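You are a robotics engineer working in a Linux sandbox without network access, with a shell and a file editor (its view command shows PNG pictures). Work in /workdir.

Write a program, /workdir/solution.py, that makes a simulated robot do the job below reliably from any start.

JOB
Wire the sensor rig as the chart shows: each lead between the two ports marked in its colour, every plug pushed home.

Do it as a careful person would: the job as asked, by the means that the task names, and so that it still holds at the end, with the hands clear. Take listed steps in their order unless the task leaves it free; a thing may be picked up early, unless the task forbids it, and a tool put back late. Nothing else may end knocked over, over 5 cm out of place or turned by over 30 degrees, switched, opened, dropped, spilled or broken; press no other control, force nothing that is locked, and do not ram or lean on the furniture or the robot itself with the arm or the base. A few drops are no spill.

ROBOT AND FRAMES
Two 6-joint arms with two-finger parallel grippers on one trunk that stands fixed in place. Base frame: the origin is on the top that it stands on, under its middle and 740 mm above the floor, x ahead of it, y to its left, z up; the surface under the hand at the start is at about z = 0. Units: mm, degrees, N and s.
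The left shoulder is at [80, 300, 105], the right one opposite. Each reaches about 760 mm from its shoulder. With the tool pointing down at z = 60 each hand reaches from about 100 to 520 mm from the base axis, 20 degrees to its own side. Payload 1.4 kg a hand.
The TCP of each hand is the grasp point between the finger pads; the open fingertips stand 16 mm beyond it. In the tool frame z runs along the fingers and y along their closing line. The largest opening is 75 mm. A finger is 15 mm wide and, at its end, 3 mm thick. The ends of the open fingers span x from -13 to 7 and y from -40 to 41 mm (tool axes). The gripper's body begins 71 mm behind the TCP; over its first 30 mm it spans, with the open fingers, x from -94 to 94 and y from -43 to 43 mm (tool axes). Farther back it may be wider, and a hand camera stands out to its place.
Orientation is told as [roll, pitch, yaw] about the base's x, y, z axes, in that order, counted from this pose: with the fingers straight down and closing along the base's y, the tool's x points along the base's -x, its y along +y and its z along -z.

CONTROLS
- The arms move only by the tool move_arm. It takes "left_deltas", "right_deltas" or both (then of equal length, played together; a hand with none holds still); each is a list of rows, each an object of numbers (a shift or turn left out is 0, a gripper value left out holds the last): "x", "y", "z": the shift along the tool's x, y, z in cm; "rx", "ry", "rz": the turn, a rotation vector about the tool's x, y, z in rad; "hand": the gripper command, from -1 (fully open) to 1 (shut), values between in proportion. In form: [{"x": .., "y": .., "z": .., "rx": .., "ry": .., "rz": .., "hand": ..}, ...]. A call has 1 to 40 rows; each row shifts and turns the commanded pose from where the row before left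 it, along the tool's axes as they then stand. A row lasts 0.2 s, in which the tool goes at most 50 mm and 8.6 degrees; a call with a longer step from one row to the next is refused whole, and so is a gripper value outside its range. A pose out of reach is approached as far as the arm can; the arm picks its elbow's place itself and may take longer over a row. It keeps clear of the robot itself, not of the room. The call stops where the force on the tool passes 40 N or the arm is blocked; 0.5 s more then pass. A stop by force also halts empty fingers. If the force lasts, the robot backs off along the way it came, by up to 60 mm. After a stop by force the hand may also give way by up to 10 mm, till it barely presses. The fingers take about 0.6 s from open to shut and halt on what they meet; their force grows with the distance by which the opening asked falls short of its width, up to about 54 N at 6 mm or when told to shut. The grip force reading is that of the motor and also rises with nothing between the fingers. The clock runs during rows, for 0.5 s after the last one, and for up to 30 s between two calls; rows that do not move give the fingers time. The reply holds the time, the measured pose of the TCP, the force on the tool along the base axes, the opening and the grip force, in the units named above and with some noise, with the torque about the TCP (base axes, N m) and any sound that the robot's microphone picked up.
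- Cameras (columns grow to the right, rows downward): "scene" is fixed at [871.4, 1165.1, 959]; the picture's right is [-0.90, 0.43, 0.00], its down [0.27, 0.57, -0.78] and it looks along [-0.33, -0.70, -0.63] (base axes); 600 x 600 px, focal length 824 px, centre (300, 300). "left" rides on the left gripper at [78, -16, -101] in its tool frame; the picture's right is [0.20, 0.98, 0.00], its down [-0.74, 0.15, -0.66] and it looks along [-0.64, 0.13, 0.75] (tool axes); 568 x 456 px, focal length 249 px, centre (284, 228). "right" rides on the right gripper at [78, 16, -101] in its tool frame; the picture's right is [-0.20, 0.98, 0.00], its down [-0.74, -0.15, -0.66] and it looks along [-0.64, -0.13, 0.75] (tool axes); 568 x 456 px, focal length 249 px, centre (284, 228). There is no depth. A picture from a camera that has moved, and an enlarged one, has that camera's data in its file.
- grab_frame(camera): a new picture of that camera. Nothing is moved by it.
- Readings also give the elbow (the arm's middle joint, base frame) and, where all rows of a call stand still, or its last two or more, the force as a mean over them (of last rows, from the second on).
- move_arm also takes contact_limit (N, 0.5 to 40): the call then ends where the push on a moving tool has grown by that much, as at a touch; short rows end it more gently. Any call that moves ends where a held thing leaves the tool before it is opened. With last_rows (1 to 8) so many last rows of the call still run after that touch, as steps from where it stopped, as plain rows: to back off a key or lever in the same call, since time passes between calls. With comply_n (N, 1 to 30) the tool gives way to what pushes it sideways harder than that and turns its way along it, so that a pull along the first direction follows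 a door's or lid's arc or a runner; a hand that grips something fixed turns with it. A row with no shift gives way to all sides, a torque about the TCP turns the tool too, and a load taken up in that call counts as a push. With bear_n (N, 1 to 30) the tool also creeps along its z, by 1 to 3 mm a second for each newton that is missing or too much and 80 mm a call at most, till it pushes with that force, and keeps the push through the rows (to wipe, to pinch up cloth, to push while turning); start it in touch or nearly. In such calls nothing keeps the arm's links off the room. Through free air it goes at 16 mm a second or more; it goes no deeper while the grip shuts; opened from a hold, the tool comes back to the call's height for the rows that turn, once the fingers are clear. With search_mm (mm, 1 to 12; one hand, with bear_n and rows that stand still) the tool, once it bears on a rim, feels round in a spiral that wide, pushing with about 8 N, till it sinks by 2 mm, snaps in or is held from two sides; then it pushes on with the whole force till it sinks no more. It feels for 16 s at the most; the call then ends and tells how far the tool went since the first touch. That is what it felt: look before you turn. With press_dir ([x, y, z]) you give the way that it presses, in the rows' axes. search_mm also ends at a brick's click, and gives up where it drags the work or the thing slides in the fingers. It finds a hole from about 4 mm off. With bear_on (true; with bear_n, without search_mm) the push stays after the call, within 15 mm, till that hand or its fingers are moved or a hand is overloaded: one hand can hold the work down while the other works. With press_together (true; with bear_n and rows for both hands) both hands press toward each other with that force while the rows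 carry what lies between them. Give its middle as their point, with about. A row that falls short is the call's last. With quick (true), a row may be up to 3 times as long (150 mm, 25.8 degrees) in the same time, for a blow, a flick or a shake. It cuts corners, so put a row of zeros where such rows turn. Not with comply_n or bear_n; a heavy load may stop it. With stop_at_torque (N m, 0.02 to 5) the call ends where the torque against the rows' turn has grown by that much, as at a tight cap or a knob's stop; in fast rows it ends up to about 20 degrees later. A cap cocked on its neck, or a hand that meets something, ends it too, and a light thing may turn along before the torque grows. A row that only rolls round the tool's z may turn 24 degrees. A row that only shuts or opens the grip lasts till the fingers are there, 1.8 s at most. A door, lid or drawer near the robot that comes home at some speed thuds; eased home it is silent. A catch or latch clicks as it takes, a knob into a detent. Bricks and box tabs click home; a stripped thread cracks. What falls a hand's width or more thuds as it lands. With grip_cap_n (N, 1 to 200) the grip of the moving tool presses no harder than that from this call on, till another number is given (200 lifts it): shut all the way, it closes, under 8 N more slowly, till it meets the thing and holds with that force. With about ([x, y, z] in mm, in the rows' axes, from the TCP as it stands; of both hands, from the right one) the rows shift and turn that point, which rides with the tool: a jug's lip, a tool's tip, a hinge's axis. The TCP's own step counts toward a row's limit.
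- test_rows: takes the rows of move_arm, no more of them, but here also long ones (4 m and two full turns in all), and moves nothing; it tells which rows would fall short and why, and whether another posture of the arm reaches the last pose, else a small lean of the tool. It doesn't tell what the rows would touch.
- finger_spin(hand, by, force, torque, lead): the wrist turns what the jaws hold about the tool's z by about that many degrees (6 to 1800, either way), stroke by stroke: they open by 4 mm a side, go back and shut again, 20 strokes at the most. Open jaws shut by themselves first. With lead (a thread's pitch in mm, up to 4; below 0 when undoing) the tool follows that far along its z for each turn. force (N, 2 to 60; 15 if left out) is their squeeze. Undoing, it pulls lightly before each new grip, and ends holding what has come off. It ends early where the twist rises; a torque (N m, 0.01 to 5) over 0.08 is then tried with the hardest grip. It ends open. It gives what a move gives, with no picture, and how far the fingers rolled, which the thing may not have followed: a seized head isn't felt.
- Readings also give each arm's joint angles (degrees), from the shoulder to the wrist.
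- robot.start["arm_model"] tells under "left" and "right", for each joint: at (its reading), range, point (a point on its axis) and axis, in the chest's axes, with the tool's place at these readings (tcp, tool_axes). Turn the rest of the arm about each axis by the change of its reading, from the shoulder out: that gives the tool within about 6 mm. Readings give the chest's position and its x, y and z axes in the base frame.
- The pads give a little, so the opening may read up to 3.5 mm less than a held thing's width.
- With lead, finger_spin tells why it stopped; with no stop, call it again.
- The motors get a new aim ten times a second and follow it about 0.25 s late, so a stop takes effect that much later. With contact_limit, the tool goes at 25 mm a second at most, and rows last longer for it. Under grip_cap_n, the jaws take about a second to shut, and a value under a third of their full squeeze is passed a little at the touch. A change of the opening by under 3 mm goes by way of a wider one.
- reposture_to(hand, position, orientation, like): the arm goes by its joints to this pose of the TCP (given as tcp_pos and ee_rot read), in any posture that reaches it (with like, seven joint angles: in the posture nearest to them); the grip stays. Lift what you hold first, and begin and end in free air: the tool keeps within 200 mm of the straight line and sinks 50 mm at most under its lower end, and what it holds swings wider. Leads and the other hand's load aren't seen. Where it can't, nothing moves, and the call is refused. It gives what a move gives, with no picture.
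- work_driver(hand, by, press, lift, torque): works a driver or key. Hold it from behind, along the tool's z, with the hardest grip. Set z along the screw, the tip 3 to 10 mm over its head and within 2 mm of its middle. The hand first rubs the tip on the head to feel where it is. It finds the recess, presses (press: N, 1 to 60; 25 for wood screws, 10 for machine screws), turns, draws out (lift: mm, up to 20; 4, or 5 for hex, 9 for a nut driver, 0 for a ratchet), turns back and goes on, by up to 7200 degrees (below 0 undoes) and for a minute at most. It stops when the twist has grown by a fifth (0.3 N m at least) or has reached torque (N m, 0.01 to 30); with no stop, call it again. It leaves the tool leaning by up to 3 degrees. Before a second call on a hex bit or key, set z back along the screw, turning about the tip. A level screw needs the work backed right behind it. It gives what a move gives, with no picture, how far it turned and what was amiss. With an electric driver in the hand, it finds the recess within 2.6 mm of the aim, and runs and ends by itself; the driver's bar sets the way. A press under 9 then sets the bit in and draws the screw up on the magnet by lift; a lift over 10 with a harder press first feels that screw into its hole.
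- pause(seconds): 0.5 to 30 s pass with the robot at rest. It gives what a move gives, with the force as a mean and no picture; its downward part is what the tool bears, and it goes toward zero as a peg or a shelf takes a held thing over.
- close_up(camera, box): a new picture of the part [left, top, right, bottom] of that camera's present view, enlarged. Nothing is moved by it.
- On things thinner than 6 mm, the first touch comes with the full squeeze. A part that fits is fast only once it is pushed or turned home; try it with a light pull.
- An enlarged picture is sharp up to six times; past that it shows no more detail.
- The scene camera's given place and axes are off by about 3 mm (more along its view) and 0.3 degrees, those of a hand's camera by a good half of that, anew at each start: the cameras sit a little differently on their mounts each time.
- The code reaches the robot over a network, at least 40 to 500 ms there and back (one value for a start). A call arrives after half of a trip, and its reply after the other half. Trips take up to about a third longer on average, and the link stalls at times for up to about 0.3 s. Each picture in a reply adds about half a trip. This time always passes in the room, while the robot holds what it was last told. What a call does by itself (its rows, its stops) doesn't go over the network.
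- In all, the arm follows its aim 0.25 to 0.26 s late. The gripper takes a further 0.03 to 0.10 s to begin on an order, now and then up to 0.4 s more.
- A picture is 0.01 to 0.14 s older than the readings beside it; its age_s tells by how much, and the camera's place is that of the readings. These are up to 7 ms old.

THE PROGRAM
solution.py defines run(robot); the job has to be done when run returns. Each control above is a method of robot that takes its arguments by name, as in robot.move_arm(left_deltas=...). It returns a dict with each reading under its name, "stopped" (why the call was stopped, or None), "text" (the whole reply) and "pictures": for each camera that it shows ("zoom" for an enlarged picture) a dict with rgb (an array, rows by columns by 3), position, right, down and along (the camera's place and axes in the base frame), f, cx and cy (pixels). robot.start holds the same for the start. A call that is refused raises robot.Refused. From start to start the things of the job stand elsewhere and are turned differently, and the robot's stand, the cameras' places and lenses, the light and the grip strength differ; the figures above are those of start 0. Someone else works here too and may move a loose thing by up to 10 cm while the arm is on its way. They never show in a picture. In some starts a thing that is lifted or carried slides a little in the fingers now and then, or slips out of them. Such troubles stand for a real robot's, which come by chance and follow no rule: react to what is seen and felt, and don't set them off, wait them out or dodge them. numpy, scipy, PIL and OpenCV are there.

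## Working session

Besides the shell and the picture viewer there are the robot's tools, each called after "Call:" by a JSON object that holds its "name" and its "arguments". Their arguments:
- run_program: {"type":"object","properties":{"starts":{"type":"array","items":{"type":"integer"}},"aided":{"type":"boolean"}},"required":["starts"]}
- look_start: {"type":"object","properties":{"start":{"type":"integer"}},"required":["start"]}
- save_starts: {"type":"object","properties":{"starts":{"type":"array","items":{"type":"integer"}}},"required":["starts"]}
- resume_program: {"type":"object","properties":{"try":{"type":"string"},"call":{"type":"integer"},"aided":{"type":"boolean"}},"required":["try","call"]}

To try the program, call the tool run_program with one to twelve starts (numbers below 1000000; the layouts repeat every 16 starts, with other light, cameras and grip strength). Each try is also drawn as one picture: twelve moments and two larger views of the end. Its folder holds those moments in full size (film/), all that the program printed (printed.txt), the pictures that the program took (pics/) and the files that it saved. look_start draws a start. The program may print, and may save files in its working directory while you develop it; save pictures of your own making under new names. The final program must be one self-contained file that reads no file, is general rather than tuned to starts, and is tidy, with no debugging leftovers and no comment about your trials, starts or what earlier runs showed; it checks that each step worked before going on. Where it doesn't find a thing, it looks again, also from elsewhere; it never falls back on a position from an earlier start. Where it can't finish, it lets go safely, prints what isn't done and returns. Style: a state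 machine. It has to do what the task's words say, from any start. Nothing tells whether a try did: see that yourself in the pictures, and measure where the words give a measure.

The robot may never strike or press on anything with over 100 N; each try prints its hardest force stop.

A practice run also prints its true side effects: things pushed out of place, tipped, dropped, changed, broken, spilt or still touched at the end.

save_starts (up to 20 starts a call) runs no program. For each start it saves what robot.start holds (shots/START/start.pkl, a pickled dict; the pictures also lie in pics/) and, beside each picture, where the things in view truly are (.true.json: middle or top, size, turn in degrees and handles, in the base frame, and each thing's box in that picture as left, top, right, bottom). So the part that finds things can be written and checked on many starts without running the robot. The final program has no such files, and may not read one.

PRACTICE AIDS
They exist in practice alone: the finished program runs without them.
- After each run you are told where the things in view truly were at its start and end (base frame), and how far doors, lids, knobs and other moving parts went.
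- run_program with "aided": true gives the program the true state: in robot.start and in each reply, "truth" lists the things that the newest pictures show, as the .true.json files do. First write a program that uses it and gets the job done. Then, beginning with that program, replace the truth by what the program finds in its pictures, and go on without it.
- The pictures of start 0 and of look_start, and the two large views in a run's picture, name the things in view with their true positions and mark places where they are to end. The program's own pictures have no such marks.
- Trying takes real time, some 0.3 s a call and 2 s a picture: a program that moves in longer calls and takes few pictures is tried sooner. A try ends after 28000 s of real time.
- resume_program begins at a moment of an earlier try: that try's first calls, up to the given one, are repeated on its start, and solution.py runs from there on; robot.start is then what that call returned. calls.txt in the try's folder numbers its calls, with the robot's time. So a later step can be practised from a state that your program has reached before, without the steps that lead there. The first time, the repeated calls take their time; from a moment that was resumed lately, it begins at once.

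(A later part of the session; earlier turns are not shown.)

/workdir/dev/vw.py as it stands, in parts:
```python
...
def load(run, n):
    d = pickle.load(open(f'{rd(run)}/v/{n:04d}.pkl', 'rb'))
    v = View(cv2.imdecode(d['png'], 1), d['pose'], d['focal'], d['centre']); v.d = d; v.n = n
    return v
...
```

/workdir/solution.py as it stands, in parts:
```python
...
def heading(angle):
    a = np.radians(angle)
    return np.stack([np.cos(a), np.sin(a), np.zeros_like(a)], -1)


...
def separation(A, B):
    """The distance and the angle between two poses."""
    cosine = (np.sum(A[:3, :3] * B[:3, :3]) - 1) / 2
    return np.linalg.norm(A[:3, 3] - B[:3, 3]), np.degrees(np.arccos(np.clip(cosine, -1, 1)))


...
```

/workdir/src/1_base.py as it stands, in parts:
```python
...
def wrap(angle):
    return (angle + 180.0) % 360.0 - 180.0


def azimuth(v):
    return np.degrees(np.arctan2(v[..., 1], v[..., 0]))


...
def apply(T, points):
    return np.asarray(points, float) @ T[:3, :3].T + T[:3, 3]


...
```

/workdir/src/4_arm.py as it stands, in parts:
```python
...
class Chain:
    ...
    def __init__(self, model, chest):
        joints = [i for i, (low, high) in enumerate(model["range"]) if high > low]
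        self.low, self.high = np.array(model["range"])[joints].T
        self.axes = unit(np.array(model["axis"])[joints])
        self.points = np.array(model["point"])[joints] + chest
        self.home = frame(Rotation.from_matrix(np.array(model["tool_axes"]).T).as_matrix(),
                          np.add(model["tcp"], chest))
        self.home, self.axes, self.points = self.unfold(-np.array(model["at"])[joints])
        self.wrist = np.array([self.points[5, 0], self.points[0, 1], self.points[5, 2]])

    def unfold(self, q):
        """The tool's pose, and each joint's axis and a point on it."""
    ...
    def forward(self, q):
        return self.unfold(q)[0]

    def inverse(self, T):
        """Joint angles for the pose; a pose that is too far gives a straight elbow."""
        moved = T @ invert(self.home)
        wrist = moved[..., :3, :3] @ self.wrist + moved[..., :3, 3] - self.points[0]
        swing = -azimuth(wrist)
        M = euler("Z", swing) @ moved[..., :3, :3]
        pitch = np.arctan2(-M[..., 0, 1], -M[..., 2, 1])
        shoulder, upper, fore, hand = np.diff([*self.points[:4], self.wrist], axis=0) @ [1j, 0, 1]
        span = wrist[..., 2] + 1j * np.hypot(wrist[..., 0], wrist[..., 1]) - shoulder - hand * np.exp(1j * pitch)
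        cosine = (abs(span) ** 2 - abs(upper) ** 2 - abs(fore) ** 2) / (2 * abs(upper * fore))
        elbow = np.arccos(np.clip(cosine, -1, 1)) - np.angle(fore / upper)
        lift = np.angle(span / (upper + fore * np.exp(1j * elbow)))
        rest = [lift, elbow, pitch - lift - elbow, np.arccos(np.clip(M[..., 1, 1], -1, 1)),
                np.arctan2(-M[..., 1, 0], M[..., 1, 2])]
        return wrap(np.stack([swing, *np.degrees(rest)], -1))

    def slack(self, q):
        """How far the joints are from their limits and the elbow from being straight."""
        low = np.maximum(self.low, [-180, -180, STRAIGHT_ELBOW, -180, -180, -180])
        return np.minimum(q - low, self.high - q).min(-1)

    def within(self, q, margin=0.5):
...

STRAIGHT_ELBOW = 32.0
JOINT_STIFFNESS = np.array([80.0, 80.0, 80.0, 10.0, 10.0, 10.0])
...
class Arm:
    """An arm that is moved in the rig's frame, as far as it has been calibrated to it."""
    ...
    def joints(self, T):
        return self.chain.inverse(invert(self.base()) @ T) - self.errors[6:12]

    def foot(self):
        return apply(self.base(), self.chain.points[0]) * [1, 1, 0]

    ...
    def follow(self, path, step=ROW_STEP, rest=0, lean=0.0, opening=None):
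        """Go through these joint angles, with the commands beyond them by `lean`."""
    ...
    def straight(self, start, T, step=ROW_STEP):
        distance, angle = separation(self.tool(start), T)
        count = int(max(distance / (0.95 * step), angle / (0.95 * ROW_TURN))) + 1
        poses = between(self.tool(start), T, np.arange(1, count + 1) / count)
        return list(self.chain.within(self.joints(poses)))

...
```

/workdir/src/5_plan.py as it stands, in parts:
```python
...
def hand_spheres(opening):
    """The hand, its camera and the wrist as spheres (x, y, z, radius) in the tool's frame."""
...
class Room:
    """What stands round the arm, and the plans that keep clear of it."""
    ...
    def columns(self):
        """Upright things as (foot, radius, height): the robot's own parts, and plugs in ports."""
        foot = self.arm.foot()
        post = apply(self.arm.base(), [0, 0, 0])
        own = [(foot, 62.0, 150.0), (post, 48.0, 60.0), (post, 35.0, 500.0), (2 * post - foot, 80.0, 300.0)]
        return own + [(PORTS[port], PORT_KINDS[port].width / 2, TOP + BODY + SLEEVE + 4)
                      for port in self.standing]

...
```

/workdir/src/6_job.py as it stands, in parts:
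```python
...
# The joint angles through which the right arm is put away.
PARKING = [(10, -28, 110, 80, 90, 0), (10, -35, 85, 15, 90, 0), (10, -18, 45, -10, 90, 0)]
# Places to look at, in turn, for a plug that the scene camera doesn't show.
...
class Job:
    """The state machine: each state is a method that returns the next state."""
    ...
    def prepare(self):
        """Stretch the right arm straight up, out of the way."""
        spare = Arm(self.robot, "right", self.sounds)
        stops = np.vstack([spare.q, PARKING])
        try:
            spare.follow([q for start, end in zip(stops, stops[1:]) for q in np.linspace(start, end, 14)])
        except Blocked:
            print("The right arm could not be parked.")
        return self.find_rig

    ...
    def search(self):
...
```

Call:
{"name": "run_program", "arguments": {"starts": [5]}}

```text
start 5: the program crashed; ended at 4 s after 1 calls; force stops 1, the hardest at 65 N; side effects: none; picture: runs/023_start5/film.png
truly, at the start (base frame, mm): blue lead middle [518.0, 460.0, 3.0]; blue plug middle [416.0, 402.0, 5.0], turned -51.0 degrees; blue plug middle [442.0, 371.0, 5.0], turned -51.0 degrees; yellow lead middle [579.0, 368.0, 3.0]; yellow plug middle [473.0, 312.0, 6.0], turned -53.0 degrees; yellow plug middle [497.0, 280.0, 6.0], turned -53.0 degrees; red lead middle [634.0, 315.0, 3.0]; red plug middle [531.0, 257.0, 6.0], turned -51.0 degrees; green lead middle [-22.0, -8.0, 3.0]; green plug middle [33.0, 108.0, 7.0], turned -34.0 degrees; green plug middle [66.0, 85.0, 7.0], turned -34.0 degrees; purple lead middle [85.0, -138.0, 3.0]; purple plug middle [181.0, -70.0, 5.0], turned -64.0 degrees; purple plug middle [198.0, -106.0, 5.0], turned -64.0 degrees; orange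 lead middle [165.0, -280.0, 3.0]; orange plug middle [220.0, -173.0, 6.0], turned -37.0 degrees
truly, at the end (base frame, mm): blue lead middle [518.0, 460.0, 3.0]; blue plug middle [416.0, 402.0, 5.0], turned -51.0 degrees; blue plug middle [442.0, 371.0, 5.0], turned -51.0 degrees; yellow lead middle [579.0, 368.0, 3.0]; yellow plug middle [473.0, 312.0, 6.0], turned -53.0 degrees; yellow plug middle [497.0, 280.0, 6.0], turned -53.0 degrees; red lead middle [634.0, 315.0, 3.0]; red plug middle [531.0, 257.0, 6.0], turned -51.0 degrees; green lead middle [-22.0, -8.0, 3.0]; green plug middle [33.0, 108.0, 7.0], turned -34.0 degrees; green plug middle [66.0, 85.0, 7.0], turned -34.0 degrees; purple lead middle [85.0, -138.0, 3.0]; purple plug middle [181.0, -70.0, 5.0], turned -64.0 degrees; purple plug middle [198.0, -106.0, 5.0], turned -64.0 degrees; orange lead middle [165.0, -280.0, 3.0]; orange plug middle [220.0, -173.0, 6.0], turned -37.0 degrees
Traceback (most recent call last):
  File "solution.py", line 1550, in run
    B.follow([q for start, end in zip(stops, stops[1:]) for q in np.linspace(start, end, 14)])
    ~~~~~~~~^^^^^^^^^^^^^^^^^^^^^^^^^^^^^^^^^^^^^^^^^^^^^^^^^^^^^^^^^^^^^^^^^^^^^^^^^^^^^^^^^^
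  File "solution.py", line 823, in follow
    self.play(rows + [{"x": 0.0}] * rest)
    ~~~~~~~~~^^^^^^^^^^^^^^^^^^^^^^^^^^^^
  File "solution.py", line 801, in play
    self.call("move_arm", **{self.side + "_deltas": rows[first:first + MAX_ROWS]}, **options)
    ~~~~~~~~~^^^^^^^^^^^^^^^^^^^^^^^^^^^^^^^^^^^^^^^^^^^^^^^^^^^^^^^^^^^^^^^^^^^^^^^^^^^^^^^^
  File "solution.py", line 797, in call
    raise Blocked
<run_path>.Blocked
```

View /workdir/runs/023_start5/film.png

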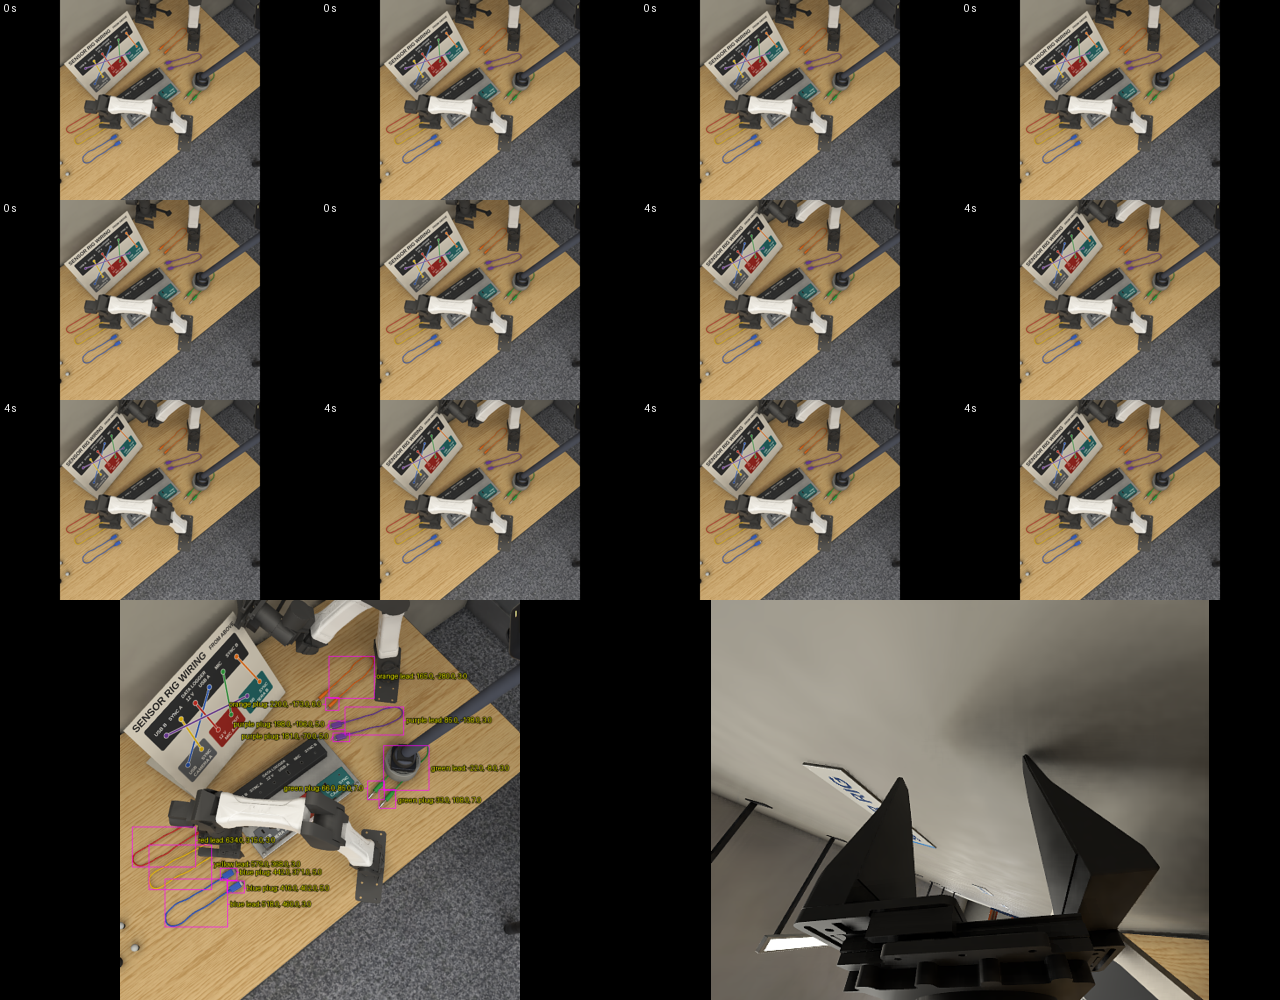

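```bash
cd /workdir/dev; cat > t_p.py <<'EOF'
from vw import *
s=pickle.load(open('/workdir/runs/022_start5/start.pkl','rb'))
class R: start=s
B=Arm(R,'right',[]); print(B.q, B.chain.axes, B.chain.points)
for q in [(45, -28, 110, 80, 90, 0), (45, -35, 85, 15, 90, 0), (45, -18, 45, -10, 90, 0)]:
    T=B.chain.forward(q); print(q, T[:3,3], T[:3,2], B.chain.inverse(T))
EOF
python3 t_p.py; grep -n "swing = " -A3 ../src/4_arm.py; cat ../runs/023_start5/calls.txt; ls ../runs/023_start5/ ../runs/023_start5/pics; cat ../runs/023_start5/pics/001_right.json
```

```text
[  -0.46   14.31  124.35 -137.17   89.69 -179.76] [[ 0.  0.  1.]
 [-0.  1.  0.]
 [-0.  1.  0.]
 [-0.  1.  0.]
 [ 1.  0. -0.]
 [ 0.  1.  0.]] [[  60.1  -300.2    64.2 ]
 [  80.1  -300.15  105.1 ]
 [  80.14 -300.14  369.17]
 [  20.16 -300.18  614.16]
 [ -19.31 -300.17  688.19]
 [  20.21 -264.86  688.25]]
(45, -28, 110, 80, 90, 0) [ 175.12 -185.17  189.63] [ 0.22  0.22 -0.95] [ -44.99  -19.53  137.77 -136.23   90.    179.98]
(45, -35, 85, 15, 90, 0) [ 239.76 -120.52  586.47] [0.64 0.64 0.42] [ -44.98    1.18   42.66 -158.84   89.98  180.  ]
(45, -18, 45, -10, 90, 0) [ 136.9  -223.39  818.68] [0.21 0.21 0.96] [ -44.91    1.75   13.77 -178.51   89.97 -179.92]
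34:        swing = -azimuth(wrist)
35-        M = euler("Z", swing) @ moved[..., :3, :3]
36-        pitch = np.arctan2(-M[..., 0, 1], -M[..., 2, 1])
37-        shoulder, upper, fore, hand = np.diff([*self.points[:4], self.wrist], axis=0) @ [1j, 0, 1]
1 4.3 s move_arm
../runs/023_start5/:
calls.txt
film
film.png
pics
printed.txt
solution.py

../runs/023_start5/pics:
000_left.json
000_left.png
000_right.json
000_right.png
000_scene.json
000_scene.pngcat: ../runs/023_start5/pics/001_right.json: No such file or directory
```

```bash
cd /workdir; sed -n '/^class Chain/,/^STRAIGHT_ELBOW/p' runs/020_start0/solution.py > /tmp/a.py; sed -n '/^class Chain/,/^STRAIGHT_ELBOW/p' src/4_arm.py > /tmp/b.py; diff /tmp/a.py /tmp/b.py; ls -la --time-style=full-iso src; cd dev; cat >> t_p.py <<'EOF'
A=Arm(R,'left',[]); print(A.q, s['left_joint angles']); print(A.chain.axes, A.chain.points, A.chain.home, A.chain.wrist)
EOF
python3 t_p.py | tail -20; cat t_k.py
```

```text
total 92
drwxr-xr-x  2 agent agent  4096 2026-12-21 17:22:32.792675064 +0000 .
drwxr-xr-x 10 agent agent  4096 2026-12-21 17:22:32.799598562 +0000 ..
-rw-r--r--  1 agent agent  5173 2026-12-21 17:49:28.794053769 +0000 1_base.py
-rw-r--r--  1 agent agent 11114 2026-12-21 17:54:18.465604451 +0000 2_view.py
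-rw-r--r--  1 agent agent 14943 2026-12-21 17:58:18.633603590 +0000 3_plug.py
-rw-r--r--  1 agent agent 12536 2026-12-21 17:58:18.636141268 +0000 4_arm.py
-rw-r--r--  1 agent agent 11469 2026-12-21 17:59:57.462794756 +0000 5_plan.py
-rw-r--r--  1 agent agent 19725 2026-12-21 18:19:31.200558205 +0000 6_job.py
 [ -19.31 -300.17  688.19]
 [  20.21 -264.86  688.25]]
(45, -28, 110, 80, 90, 0) [ 175.12 -185.17  189.63] [ 0.22  0.22 -0.95] [ -44.99  -19.53  137.77 -136.23   90.    179.98]
(45, -35, 85, 15, 90, 0) [ 239.76 -120.52  586.47] [0.64 0.64 0.42] [ -44.98    1.18   42.66 -158.84   89.98  180.  ]
(45, -18, 45, -10, 90, 0) [ 136.9  -223.39  818.68] [0.21 0.21 0.96] [ -44.91    1.75   13.77 -178.51   89.97 -179.92]
[ 0.31 25.73 74.68 81.2  89.79  0.3 ] [0.3, 25.8, 0.0, 74.6, 81.3, 89.8, 0.3]
[[ 0.  0. -1.]
 [ 0.  1.  0.]
 [ 0.  1. -0.]
 [ 0.  1. -0.]
 [-1.  0. -0.]
 [ 0.  1.  0.]] [[ 60.1  299.8   64.2 ]
 [ 80.1  299.81 105.1 ]
 [ 80.05 299.75 369.16]
 [ 20.07 299.77 614.17]
 [-19.45 299.78 688.18]
 [ 20.06 264.44 688.19]] [[  1.     0.    -0.    64.05]
 [ -0.    -0.    -1.   133.43]
 [ -0.     1.    -0.   688.21]
 [  0.     0.     0.     1.  ]] [ 20.06 299.8  688.19]
from vw import *
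ims=[];labs=[]
for run,n in [('19_0',74),('19_0',81),('19_0',83),('19_1',102),('19_1',118),('19_1',122),('19_3',37),('19_3',67)]:
    v=load(run,n); m=paint_mask(v.rgb,v.d['colour'],12)
    g=(255*(v.rgb/255.)**0.55).astype(np.uint8)
    ims.append(g); labs.append(f'{run}:{n}')
    ims.append(m*255); labs.append('')
ims=ims[::2]+ims[1::2]; labs=labs[::2]+labs[1::2]
sheet([i[:,150:420] for i in ims],8,labels=labs,h=420)
```

```bash
cd /workdir; python3 - <<'EOF'
import re
p='src/4_arm.py'; s=open(p).read()
s=s.replace('''        self.home, self.axes, self.points = self.unfold(-np.array(model["at"])[joints])
''','''        self.start = np.array(model["at"])[joints]
        self.home, self.axes, self.points = self.unfold(-self.start)
''')
s=s.replace('"""Joint angles for the pose; a pose that is too far gives a straight elbow."""','"""The left arm\'s joint angles for the pose; one that is too far gives a straight elbow."""')
open(p,'w').write(s)
p='src/6_job.py'; s=open(p).read()
s=s.replace("np.vstack([spare.q, PARKING])","np.vstack([spare.chain.start, PARKING])")
s=s.replace("[(10, -28, 110, 80, 90, 0), (10, -35, 85, 15, 90, 0), (10, -18, 45, -10, 90, 0)]","[(25, -20, 105, 75, 90, 0), (25, -35, 85, 15, 90, 0), (25, -18, 45, -10, 90, 0)]")
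s=s.replace("np.linspace(start, end, 14)])","np.linspace(start, end, 14)[1:]])")
open(p,'w').write(s)
p='dev/probe.py'; s=open(p).read()
s=re.sub(r"    stops = .*\n    B.follow.*\n","    Job(robot).prepare()\n",s)
open(p,'w').write(s)
EOF
cat src/[0-9]*.py dev/probe.py > solution.py; python3 -m py_compile solution.py; cd dev; cat > t_p.py <<'EOF'
from vw import *
for f in ['/workdir/shots/0/start.pkl','/workdir/shots/5/start.pkl']:
    s=pickle.load(open(f,'rb'))
    class R: start=s
    B=Arm(R,'right',[]); stops=np.vstack([B.chain.start, PARKING])
    print(separation(B.chain.forward(B.chain.start),B.read))
    for q in [q for a,b in zip(stops,stops[1:]) for q in np.linspace(a,b,5)[1:]]:
        T=B.chain.forward(q); print(T[:3,3], 'toward wall', (T[:3,3]-B.foot())@heading(-45.))
EOF
python3 t_p.py
```

```text
(np.float64(0.3316624790352212), np.float64(0.031662821658306875))
[ 356.22 -212.01  156.39] toward wall 147.3077456458636
[ 320.55 -207.87  177.37] toward wall 119.16263923208773
[ 284.34 -207.92  189.7 ] toward wall 93.59178746975148
[ 249.7  -211.45  193.48] toward wall 71.59614344857405
[ 306.26 -185.07  259.26] toward wall 92.9397555601538
[ 337.89 -170.32  355.85] toward wall 104.8751466385551
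[ 334.21 -172.04  470.44] toward wall 103.48632083304919
[ 290.28 -192.53  586.47] toward wall 86.90704190360826
[ 269.74 -202.11  658.83] toward wall 79.15681000179481
[ 240.06 -215.95  722.96] toward wall 67.95566062334555
[ 202.44 -233.49  776.83] toward wall 53.75986816088912
[ 158.43 -254.02  818.7 ] toward wall 37.15282913638886
(np.float64(0.19999999999987494), np.float64(0.05610013558879308))
[ 297.25 -272.08  144.46] toward wall 147.80478685684082
[ 284.62 -249.    162.13] toward wall 122.55244125887629
[ 268.58 -228.71  178.51] toward wall 96.86747903925512
[ 249.81 -211.73  193.5 ] toward wall 71.58831661581105
[ 306.37 -185.35  259.27] toward wall 92.92950426485903
[ 338.   -170.61  355.85] toward wall 104.86430675917998
[ 334.32 -172.32  470.44] toward wall 103.47586814063125
[ 290.38 -192.81  586.47] toward wall 86.89689958606421
[ 269.85 -202.38  658.82] toward wall 79.14791604507569
[ 240.17 -216.23  722.95] toward wall 67.94754698611159
[ 202.55 -233.77  776.81] toward wall 53.75197548860776
[ 158.54 -254.29  818.68] toward wall 37.144530770867064
```

Call:
{"name": "run_program", "arguments": {"starts": [5]}}

```text
start 5: the program ran to its end; ended at 96 s after 422 calls; force stops 0; side effects: none; picture: runs/024_start5/film.png
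truly, at the start (base frame, mm): blue lead middle [518.0, 460.0, 3.0]; blue plug middle [416.0, 402.0, 5.0], turned -51.0 degrees; blue plug middle [442.0, 371.0, 5.0], turned -51.0 degrees; yellow lead middle [579.0, 368.0, 3.0]; yellow plug middle [473.0, 312.0, 6.0], turned -53.0 degrees; yellow plug middle [497.0, 280.0, 6.0], turned -53.0 degrees; red lead middle [634.0, 315.0, 3.0]; red plug middle [531.0, 257.0, 6.0], turned -51.0 degrees; green lead middle [-22.0, -8.0, 3.0]; green plug middle [33.0, 108.0, 7.0], turned -34.0 degrees; green plug middle [66.0, 85.0, 7.0], turned -34.0 degrees; purple lead middle [85.0, -138.0, 3.0]; purple plug middle [181.0, -70.0, 5.0], turned -64.0 degrees; purple plug middle [198.0, -106.0, 5.0], turned -64.0 degrees; orange lead middle [165.0, -280.0, 3.0]; orange plug middle [220.0, -173.0, 6.0], turned -37.0 degrees
truly, at the end (base frame, mm): blue lead middle [518.0, 460.0, 3.0]; blue plug middle [416.0, 402.0, 5.0], turned -51.0 degrees; blue plug middle [442.0, 371.0, 5.0], turned -51.0 degrees; yellow lead middle [579.0, 368.0, 3.0]; yellow plug middle [473.0, 312.0, 6.0], turned -53.0 degrees; yellow plug middle [497.0, 280.0, 6.0], turned -53.0 degrees; red lead middle [634.0, 315.0, 3.0]; red plug middle [531.0, 257.0, 6.0], turned -51.0 degrees; red plug middle [556.0, 226.0, 6.0], turned -51.0 degrees; green lead middle [-22.0, -8.0, 3.0]; green plug middle [66.0, 85.0, 7.0], turned -34.0 degrees; purple lead middle [85.0, -138.0, 3.0]; purple plug middle [181.0, -70.0, 5.0], turned -64.0 degrees; purple plug middle [198.0, -106.0, 5.0], turned -64.0 degrees; orange lead middle [165.0, -280.0, 3.0]; orange plug middle [220.0, -173.0, 6.0], turned -37.0 degrees
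```

```bash
cd /workdir/dev; cat > t_q.py <<'EOF'
from vw import *
import re, collections
out=pickle.load(open('/workdir/runs/024_start5/probe.pkl','rb')); s=pickle.load(open('/workdir/runs/024_start5/start.pkl','rb'))
class R: start=s
A=Arm(R,'left',[]); room=Room(A); foot=A.foot()
cnt=collections.Counter(); data=[]
for i,(P,t) in enumerate(out):
    m=re.search(r'\(row (\d+): ([^;]*);',t)
    cnt[(i%2, m and m.group(2), m and int(m.group(1))>5)]+=1
    if m and int(m.group(1))>5: data.append((i%2,m.group(2),P[int(m.group(1))-2],P[int(m.group(1))-1]))
print(cnt)
sp=hand_spheres(75)
for kind in (0,1):
  for why in set(d[1] for d in data):
    rows=[]
    for k,w,ok,bad in data:
        if k!=kind or w!=why: continue
        c=apply(ok,sp[:,:3]); 
        dm=np.hypot(c[:,0],c[:,1])-sp[:,3]; df=np.hypot(*(c-foot)[:,:2].T)-sp[:,3]; df=np.where(c[:,2]-sp[:,3]<160,df,999)
        az=azimuth(ok[:3,3]-foot); slew=wrap(azimuth(ok[:3,0])-az-180); tilt=np.degrees(np.arcsin(ok[2,0]))
        rows.append((slew,tilt,ok[2,3],np.hypot(*(ok[:3,3]-foot)[:2]),np.hypot(*ok[:2,3]),dm.min(),dm.argmin(),df.min(),df.argmin()))
    if rows:
        print(kind,why,len(rows)); rows=np.array(sorted(rows)); np.set_printoptions(precision=0); print(rows[::max(len(rows)//25,1)]); print(np.percentile(rows[:,5],[0,10,50,90,100]),np.percentile(rows[:,7],[0,10,50,90,100]))
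pickle.dump(data,open('/tmp/coll.pkl','wb'))
EOF
python3 t_q.py
```

```text
Counter({(1, "the arm would meet the robot's body", True): 190, (0, "the arm would meet the robot's body", True): 185, (0, None, None): 23, (1, None, None): 20, (0, "the arm would meet the robot's body", False): 2})
0 the arm would meet the robot's body 185
[[-103.   -6.   50.  221.   99.   30.   41.  154.   41.]
 [ -95.   22.   15.  202.  181.   30.   41.  140.   12.]
 [ -84.  -11.   50.  239.  106.   10.   31.  177.   12.]
 [ -74.  -18.   50.  363.   94.   28.   14.  299.   41.]
 [ -62.    3.   50.  294.  139.   32.   15.  231.   38.]
 [ -55.   -9.   15.  212.  114.   28.   31.  140.   38.]
 [ -48.   24.   15.  248.  174.   54.   41.  195.   38.]
 [ -42.    5.   15.  239.  148.   39.   15.  159.   38.]
 [ -38.   -5.   15.  238.  142.   39.   15.  144.   38.]
 [ -31.   -7.   15.  242.  135.   39.   15.  139.   38.]
 [ -26.  -13.  120.  323.   63.    1.   41.  285.   12.]
 [ -13.   -7.   15.  327.  106.   45.   12.  215.   38.]
 [  -3.   -4.   50.  368.   63.    2.   38.  261.   38.]
 [   3.  -11.  120.  334.   53.   -1.   41.  317.   28.]
 [  10.  -28.   15.  338.  111.   30.   41.  208.   38.]
 [  13.   18.   15.  199.  134.   58.   13.  142.   38.]
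 [  21.   -8.   15.  375.  124.   23.   38.  279.   38.]
 [  30.   -9.   15.  245.  109.   47.   12.  162.   38.]
 [  37.   14.   15.  163.  145.   52.   41.  117.   38.]
 [  49.   23.   15.  322.   55.   -2.   38.  284.   18.]
 [  57.   -7.   15.  388.   88.   46.   41.  334.   28.]
 [  63.   19.   50.  395.   91.   55.   18.  347.   28.]
 [  70.  -10.   15.  386.   94.   42.   41.  326.   28.]
 [  77.    5.   15.  353.   72.   34.   38.  294.   28.]
 [  91.  -21.   50.  356.   81.    7.   41.  294.   29.]
 [  95.  -22.   15.  278.  145.   29.   38.  215.   29.]
 [ 102.   -8.   50.  225.  118.   11.   38.  159.   29.]]
[-29.   1.  31.  52. 141.] [ 71. 117. 215. 301. 347.]
1 the arm would meet the robot's body 190
[[-103.    5.   15.  166.  258.  139.   41.  100.   13.]
 [ -93.  -28.   15.  148.  236.  165.   31.   86.   13.]
 [ -86.    5.  120.  106.  314.  198.   41.   46.   12.]
 [ -73.  -19.  120.  106.  318.  226.   15.   43.   12.]
 [ -66.  -25.   50.  136.  234.  167.   15.   65.   41.]
 [ -60.  -20.  120.  100.  247.  176.   15.   41.   12.]
 [ -54.  -14.  120.  100.  350.  276.   15.   48.   12.]
 [ -46.  -17.   50.  124.  337.  262.   15.   55.   38.]
 [ -40.   -7.   50.  130.  351.  286.   41.   47.   38.]
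 [ -27.   18.   15.  136.  271.  180.   41.   69.   38.]
 [ -21.   15.   15.  136.  288.  217.   41.   64.   38.]
 [ -14.   12.   15.  148.  259.  185.   41.   70.   38.]
 [  -5.  -17.   15.  196.  377.  299.   38.   70.   38.]
 [   4.  -23.   15.  196.  327.  255.   41.   68.   38.]
 [  11.    8.   50.  112.  337.  268.   38.   38.   38.]
 [  21.   -1.   15.  124.  293.  230.   38.   49.   38.]
 [  29.  -12.  120.   76.  272.  210.   12.   49.   28.]
 [  37.    1.  120.   94.  259.  201.   12.   67.   28.]
 [  39.  -11.   15.  106.  351.  233.   38.   52.   41.]
 [  48.   12.   50.   94.  321.  243.   38.   61.   18.]
 [  53.   -9.   15.  118.  351.  236.   38.   67.   41.]
 [  59.  -29.   50.  136.  248.  144.   38.   58.   41.]
 [  66.   24.   50.  106.  260.  206.   38.   64.   22.]
 [  70.   21.   15.  106.  292.  232.   38.   61.   25.]
 [  78.   18.   15.  118.  295.  229.   38.   65.   28.]
 [  86.    4.   50.  130.  254.  161.   38.   69.   28.]
 [  97.   12.   15.  130.  334.  277.   38.   68.   28.]
 [ 101.   10.   15.  130.  351.  301.   38.   68.   28.]]
[105. 145. 211. 277. 336.] [ 34.  44.  64.  72. 100.]
```

```bash
cd /workdir/dev; cat > t_q2.py <<'EOF'
from vw import *
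from scipy.optimize import minimize
data=pickle.load(open('/tmp/coll.pkl','rb')); s=pickle.load(open('/workdir/runs/024_start5/start.pkl','rb'))
class R: start=s
A=Arm(R,'left',[]); foot=A.foot()
sp=hand_spheres(75)
bad=np.array([d[3] for d in data]); kind=np.array([d[0] for d in data])
C=np.einsum("nij,mj->nmi",bad[:,:3,:3],sp[:,:3])+bad[:,None,:3,3]
def col(p,c,r,h):
    a=np.linalg.norm((p-c)[...,:2],axis=-1)-r; o=p[...,2]-h
    return np.where(o>0,np.hypot(np.maximum(a,0),o),a)
def clear(x,parts=False):
    ds=[col(C,foot,x[0],x[1]),col(C,foot,x[2],x[3]),col(C,np.zeros(3),x[4],x[5]),col(C,np.array([x[7],x[8],0]),x[6],600)]
    ds=np.array(ds)-sp[:,3]
    return ds if parts else ds.min((0,2))
best=None
for t in range(12):
    x0=np.array([68,90,45,160,55,90,30,0,0])+np.random.normal(size=9)*[5,20,5,20,5,25,8,5,5]
    r=minimize(lambda x:(lambda c:np.mean(np.where(c>0,6*c,-c)))(clear(x)),x0,method='Nelder-Mead',options=dict(maxfev=1500))
    if best is None or r.fun<best.fun: best=r
print(best.x,best.fun); c=clear(best.x)
for k in (0,1): print(np.percentile(c[kind==k],[0,10,50,90,97,100]))
ds=clear(best.x,True)
for i in np.argsort(-c)[:14]:
    T=bad[i]; az=azimuth(T[:3,3]-foot); j=np.unravel_index(ds[:,i].argmin(),ds[:,i].shape)
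    print(kind[i],round(c[i]),T[:3,3].round(),'slew',round(wrap(azimuth(T[:3,0])-az-180)),'tilt',round(np.degrees(np.arcsin(T[2,0]))),j[0],j[1],A.joints(T).round())
EOF
python3 t_q2.py
```

```text
[ 68.37 118.    45.26 167.08  49.99  73.28  13.48  -1.95   2.34] 15.49814236314153
[-45.32 -17.47  -8.62   2.3   26.33  41.44]
[-39.44 -14.53  -6.36   0.02   5.4   26.31]
0 41 [ 87. 126.  15.] slew 74 tilt -22 2 12 [ 88. -19. 145.  51. 111.  80.]
0 36 [ 52. 140.  15.] slew 63 tilt 6 2 13 [ 77.  -9. 140.  53.  86.  46.]
0 31 [ 80. 151.  15.] slew 50 tilt -12 0 28 [ 80. -25. 148.  49.  98.  47.]
0 31 [105. 138.  15.] slew -54 tilt -16 0 38 [ 74. -23. 147.  46.  77. -54.]
0 28 [139. 168.  15.] slew -65 tilt -10 0 12 [ 64. -23. 147.  51.  82. -59.]
0 27 [127. 155.  15.] slew 61 tilt -29 0 28 [ 80. -28. 151.  49. 118.  74.]
1 26 [176. 189.  15.] slew -103 tilt 5 0 13 [ 65. -20. 148.  53.  95. -81.]
0 25 [ 85. 145.  50.] slew -99 tilt -22 0 13 [  74.  -21.  138.   70.   69. -108.]
0 23 [-13. 151. 120.] slew 31 tilt 2 3 41 [109. -13. 118.  77.  89.  24.]
0 23 [ 92. 152.  50.] slew 75 tilt -6 0 28 [ 69. -25. 140.  62.  96.  66.]
1 19 [150. 190.  15.] slew -60 tilt 8 0 38 [ 69. -11. 142.  55.  95. -41.]
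1 18 [142. 177.  15.] slew -90 tilt 6 0 12 [ 79. -19. 147.  54.  96. -67.]
0 16 [148. 175.  15.] slew -52 tilt -16 0 38 [ 54. -27. 149.  48.  78. -52.]
1 12 [147. 187.  15.] slew -93 tilt -28 0 13 [  37.  -20.  147.   63.   63. -111.]
```

```bash
cd /workdir/dev; cat >> t_q2.py <<'EOF'
q=A.joints(bad); c=clear([72,120,48,170,54,75,28,0,0]); ok=q[:,2]<138
print(np.sort(c[ok])[::-1][:20], np.sort(q[c>3][:,2]))
out=pickle.load(open('/workdir/runs/024_start5/probe.pkl','rb'))
EOF
sed -i 's/range(12)/range(1)/' t_q2.py; python3 t_q2.py | tail -3; cat t_reach.py; ls ../shots/0 ../shots/0/pics; python3 -c "
import json;d=json.load(open('/workdir/shots/0/pics/000_scene.true.json'));print(str(d)[:1500])"
```

```text
0 17 [148. 175.  15.] slew -52 tilt -16 0 38 [ 54. -27. 149.  48.  78. -52.]
1 13 [147. 187.  15.] slew -93 tilt -28 0 13 [  37.  -20.  147.   63.   63. -111.]
[10.9   2.33  0.8   0.1  -0.16 -0.69 -0.8  -1.49 -2.11 -2.47 -2.49 -2.51 -2.65 -2.71 -2.82 -2.92 -2.92 -3.36 -3.6  -3.79] [117.5  138.01 140.14 140.41 142.4  145.05 146.57 146.95 146.98 147.33 147.94 148.07 148.23 149.3  150.86]
import sys; sys.path.insert(0,'/workdir/dev')
from an import *
st=load('shots/0/start.pkl'); K=Kin(st['arm_model']['left'])
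p,R,ax,pt=K.fk([0,0,90,90,90,0],True); print(p,R,ax,pt)
def toolR(az,tilt):
    h=np.array([np.cos(np.radians(az)),np.sin(np.radians(az)),0]); t=np.radians(tilt)
    x=h*np.cos(t)+np.array([0,0,np.sin(t)]); z=h*np.sin(t)-np.array([0,0,np.cos(t)])
    return np.array([x,np.cross(z,x),z]).T
G=np.array([-8,0,12.])
for z in (5,35,70):
  print('z',z,' rows r; cols angle of x side from inward radial; min..max tilt')
  for r in range(130,640,50):
    s=''
    for d in (0,30,60,75,90,105,115):
        ok=[]
        for t in range(-60,41,5):
            R=toolR(180+d,t); q,e=K.ik(np.array([60+r,300,z])-R@G,R,[0,20,90,50,90,d],2,40)
            if e<0.5: ok.append(t)
        s+=f'{ok[0]:4d}..{ok[-1]:3d} ' if ok else '     -    '
    print(r,s)
../shots/0:
pics
start.pkl

../shots/0/pics:
000_left.json
000_left.png
000_left.true.json
000_right.json
000_right.png
000_right.true.json
000_scene.json
000_scene.png
000_scene.true.json
{'time_s': 0.0, 'things': [{'name': 'blue lead', 'centre': [433.0, 585.0, 3.0], 'corners': [[386.0, 502.0, 5.0], [425.0, 490.0, 5.0], [471.0, 651.0, 2.0], [439.0, 663.0, 2.0]], 'top_z': 5.0, 'box': [379, 456, 438, 563]}, {'name': 'blue plug', 'centre': [380.0, 481.0, 5.0], 'size': [17.0, 10.0, 49.0], 'yaw': -18.0, 'tilt': 90, 'foot_top_z': [0.0, 10.0], 'box': [395, 432, 410, 458]}, {'name': 'blue plug', 'centre': [418.0, 469.0, 5.0], 'size': [17.0, 10.0, 49.0], 'yaw': -18.0, 'tilt': 90, 'foot_top_z': [0.0, 10.0], 'box': [369, 434, 384, 461]}, {'name': 'yellow lead', 'centre': [617.0, 454.0, 3.0], 'corners': [[546.0, 391.0, 5.0], [578.0, 367.0, 5.0], [675.0, 508.0, 2.0], [652.0, 529.0, 2.0]], 'top_z': 6.0, 'box': [223, 436, 278, 539]}, {'name': 'yellow plug', 'centre': [531.0, 371.0, 6.0], 'size': [11.0, 11.0, 54.0], 'yaw': -37.0, 'tilt': 90, 'foot_top_z':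 [0.0, 11.0], 'box': [275, 414, 286, 441]}, {'name': 'yellow plug', 'centre': [563.0, 347.0, 6.0], 'size': [11.0, 11.0, 54.0], 'yaw': -37.0, 'tilt': 90, 'foot_top_z': [0.0, 11.0], 'box': [250, 411, 261, 438]}, {'name': 'red lead', 'centre': [678.0, 392.0, 3.0], 'corners': [[599.0, 338.0, 6.0], [628.0, 310.0, 6.0], [745.0, 439.0, 2.0], [721.0, 459.0, 2.0]], 'top_z': 6.0, 'box': [159, 421, 232, 520]}, {'name': 'red plug', 'centre': [584.0, 321.0, 6.0], 'size': [12.0, 12.0, 50.0], 'yaw': -43.0, 'tilt': 90, 'foot_top_z': [0.0, 12.0], 'box': [229, 405, 244, 428]}, {'name': 'red plug', 'centre': [613.0, 294.0, 6.0], 'size': [12.0, 
```

```bash
cd /workdir; python3 - <<'EOF'
p='src/5_plan.py'; s=open(p).read()
s=s.replace("own = [(foot, 62.0, 150.0), (post, 48.0, 60.0), (post, 35.0, 500.0), (2 * post - foot, 80.0, 300.0)]",
"own = [(foot, 72.0, 120.0), (foot, 48.0, 170.0), (post, 54.0, 75.0), (post, 30.0, 900.0),\n               (2 * post - foot, 85.0, 900.0)]")
open(p,'w').write(s)
p='src/4_arm.py'; s=open(p).read()
s=s.replace('''        """How far the joints are from their limits and the elbow from being straight."""
        low = np.maximum(self.low, [-180, -180, STRAIGHT_ELBOW, -180, -180, -180])
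        return np.minimum(q - low, self.high - q).min(-1)
''','''        """How far the joints are from their limits, and the elbow from being straight or folded."""
        elbow = np.minimum(q[..., 2] - STRAIGHT_ELBOW, FOLDED_ELBOW - q[..., 2])
        return np.minimum(np.minimum(q - self.low, self.high - q).min(-1), elbow)
''').replace("STRAIGHT_ELBOW = 32.0","STRAIGHT_ELBOW, FOLDED_ELBOW = 32.0, 141.0")
open(p,'w').write(s)
EOF
cd dev; python3 -c "
import json;d=json.load(open('/workdir/shots/0/pics/000_scene.true.json'))
for t in d['things']:
    if 'plug' not in t['name'] and 'lead' not in t['name']: print(str(t)[:300])"
```

```text
(no output)
```

```bash
cd /workdir/dev; cat t_base.py | head -30; python3 - <<'EOF'
import json,glob
for k in range(16):
    names={}
    for f in glob.glob(f'/workdir/shots/{k}/pics/*.true.json'):
        for t in json.load(open(f))['things']: names[(t['name'],tuple(t.get('centre',[0])))]=t
    print(k,len([n for n in names if 'plug' in n[0]]),sorted(set(n[0] for n in names if 'plug' not in n[0] and 'lead' not in n[0])))
EOF
grep -h "learn" ../runs/018_start*/log.txt | head -3; ls ../runs/018_start*/st | head -20
```

```text
import pickle,time,sys,glob
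src=''.join(open(f'/workdir/src/{n}').read() for n in ('1_base.py','2_view.py','4_arm.py')); exec(src)
np.set_printoptions(precision=2, suppress=True, linewidth=160)
class R: pass
for s in range(16):
    r=R(); r.start=pickle.load(open(f'/workdir/shots/{s}/start.pkl','rb'))
    A=Arm(r,'left',[]); E=Eyes(r,A); B=Arm(r,'right',[])
    if s==0:
        print(A.q,r.start['left_joint angles'],B.q,r.start['right_joint angles'])
        q=np.random.uniform(A.chain.low,A.chain.high,(1000,6)); q[:,1]=abs(q[:,1])*.5+10; q[:,2]=np.clip(q[:,2],24,130)
        T=A.chain.forward(q); q2=A.chain.inverse(T); print(np.percentile(abs(q2-q).max(1),[50,90,99]), np.percentile(np.abs(A.chain.forward(q2)-T)[:,:3,3].max(1),[50,90,99]))
        print(A.mount, E.gains)
    t=time.time(); out=[]
    for cam in ('left','scene'):
        V=E.view_of(cam,r.start['pictures'][cam])
        for G in rig_guesses(V):
            W=V.moved(invert(G)@V.pose); px=find_ports(W,22)
            out.append((cam,G[:2,3].round().tolist(),round(azimuth(G[:3,0])),len(px)))
    print(s,out,round(time.time()-t,1))
0 10 []
1 10 []
2 10 []
3 11 []
4 10 []
5 10 []
6 10 []
7 10 []
8 10 []
9 10 []
10 10 []
11 10 []
12 10 []
13 10 []
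14 10 []
15 10 []
[   7    9.2]   learn [-11.41, 12.17, -3.2, 0.14, 0.26, 2.13, -0.07, 0.19, 0.13, -0.19, 0.14, -0.17, 0.03, -0.07, 0.08, -0.0, 0.0, 0.0] (0.1s)
[   9   13.1]   learn [-12.42, 15.37, -2.79, 0.08, 0.56, 1.41, -0.05, 0.14, 0.04, -0.02, 0.07, 0.6, 0.32, -0.14, -0.03, 0.01, 0.04, -0.0] (0.1s)
[  11   16.8]   learn [-13.41, 23.75, -3.86, 0.79, 0.66, -0.66, -0.01, 0.3, -0.13, 0.37, 0.5, 2.74, -0.86, 1.31, -0.38, -0.05, 0.01, 0.03] (0.1s)
../runs/018_start0/st:
0000.pkl
0001.pkl
0007.pkl
0019.pkl

../runs/018_start1/st:
0000.pkl
0001.pkl

../runs/018_start10/st:
0000.pkl
0001.pkl
0007.pkl
0019.pkl

../runs/018_start12/st:
0000.pkl
0001.pkl
0007.pkl
```

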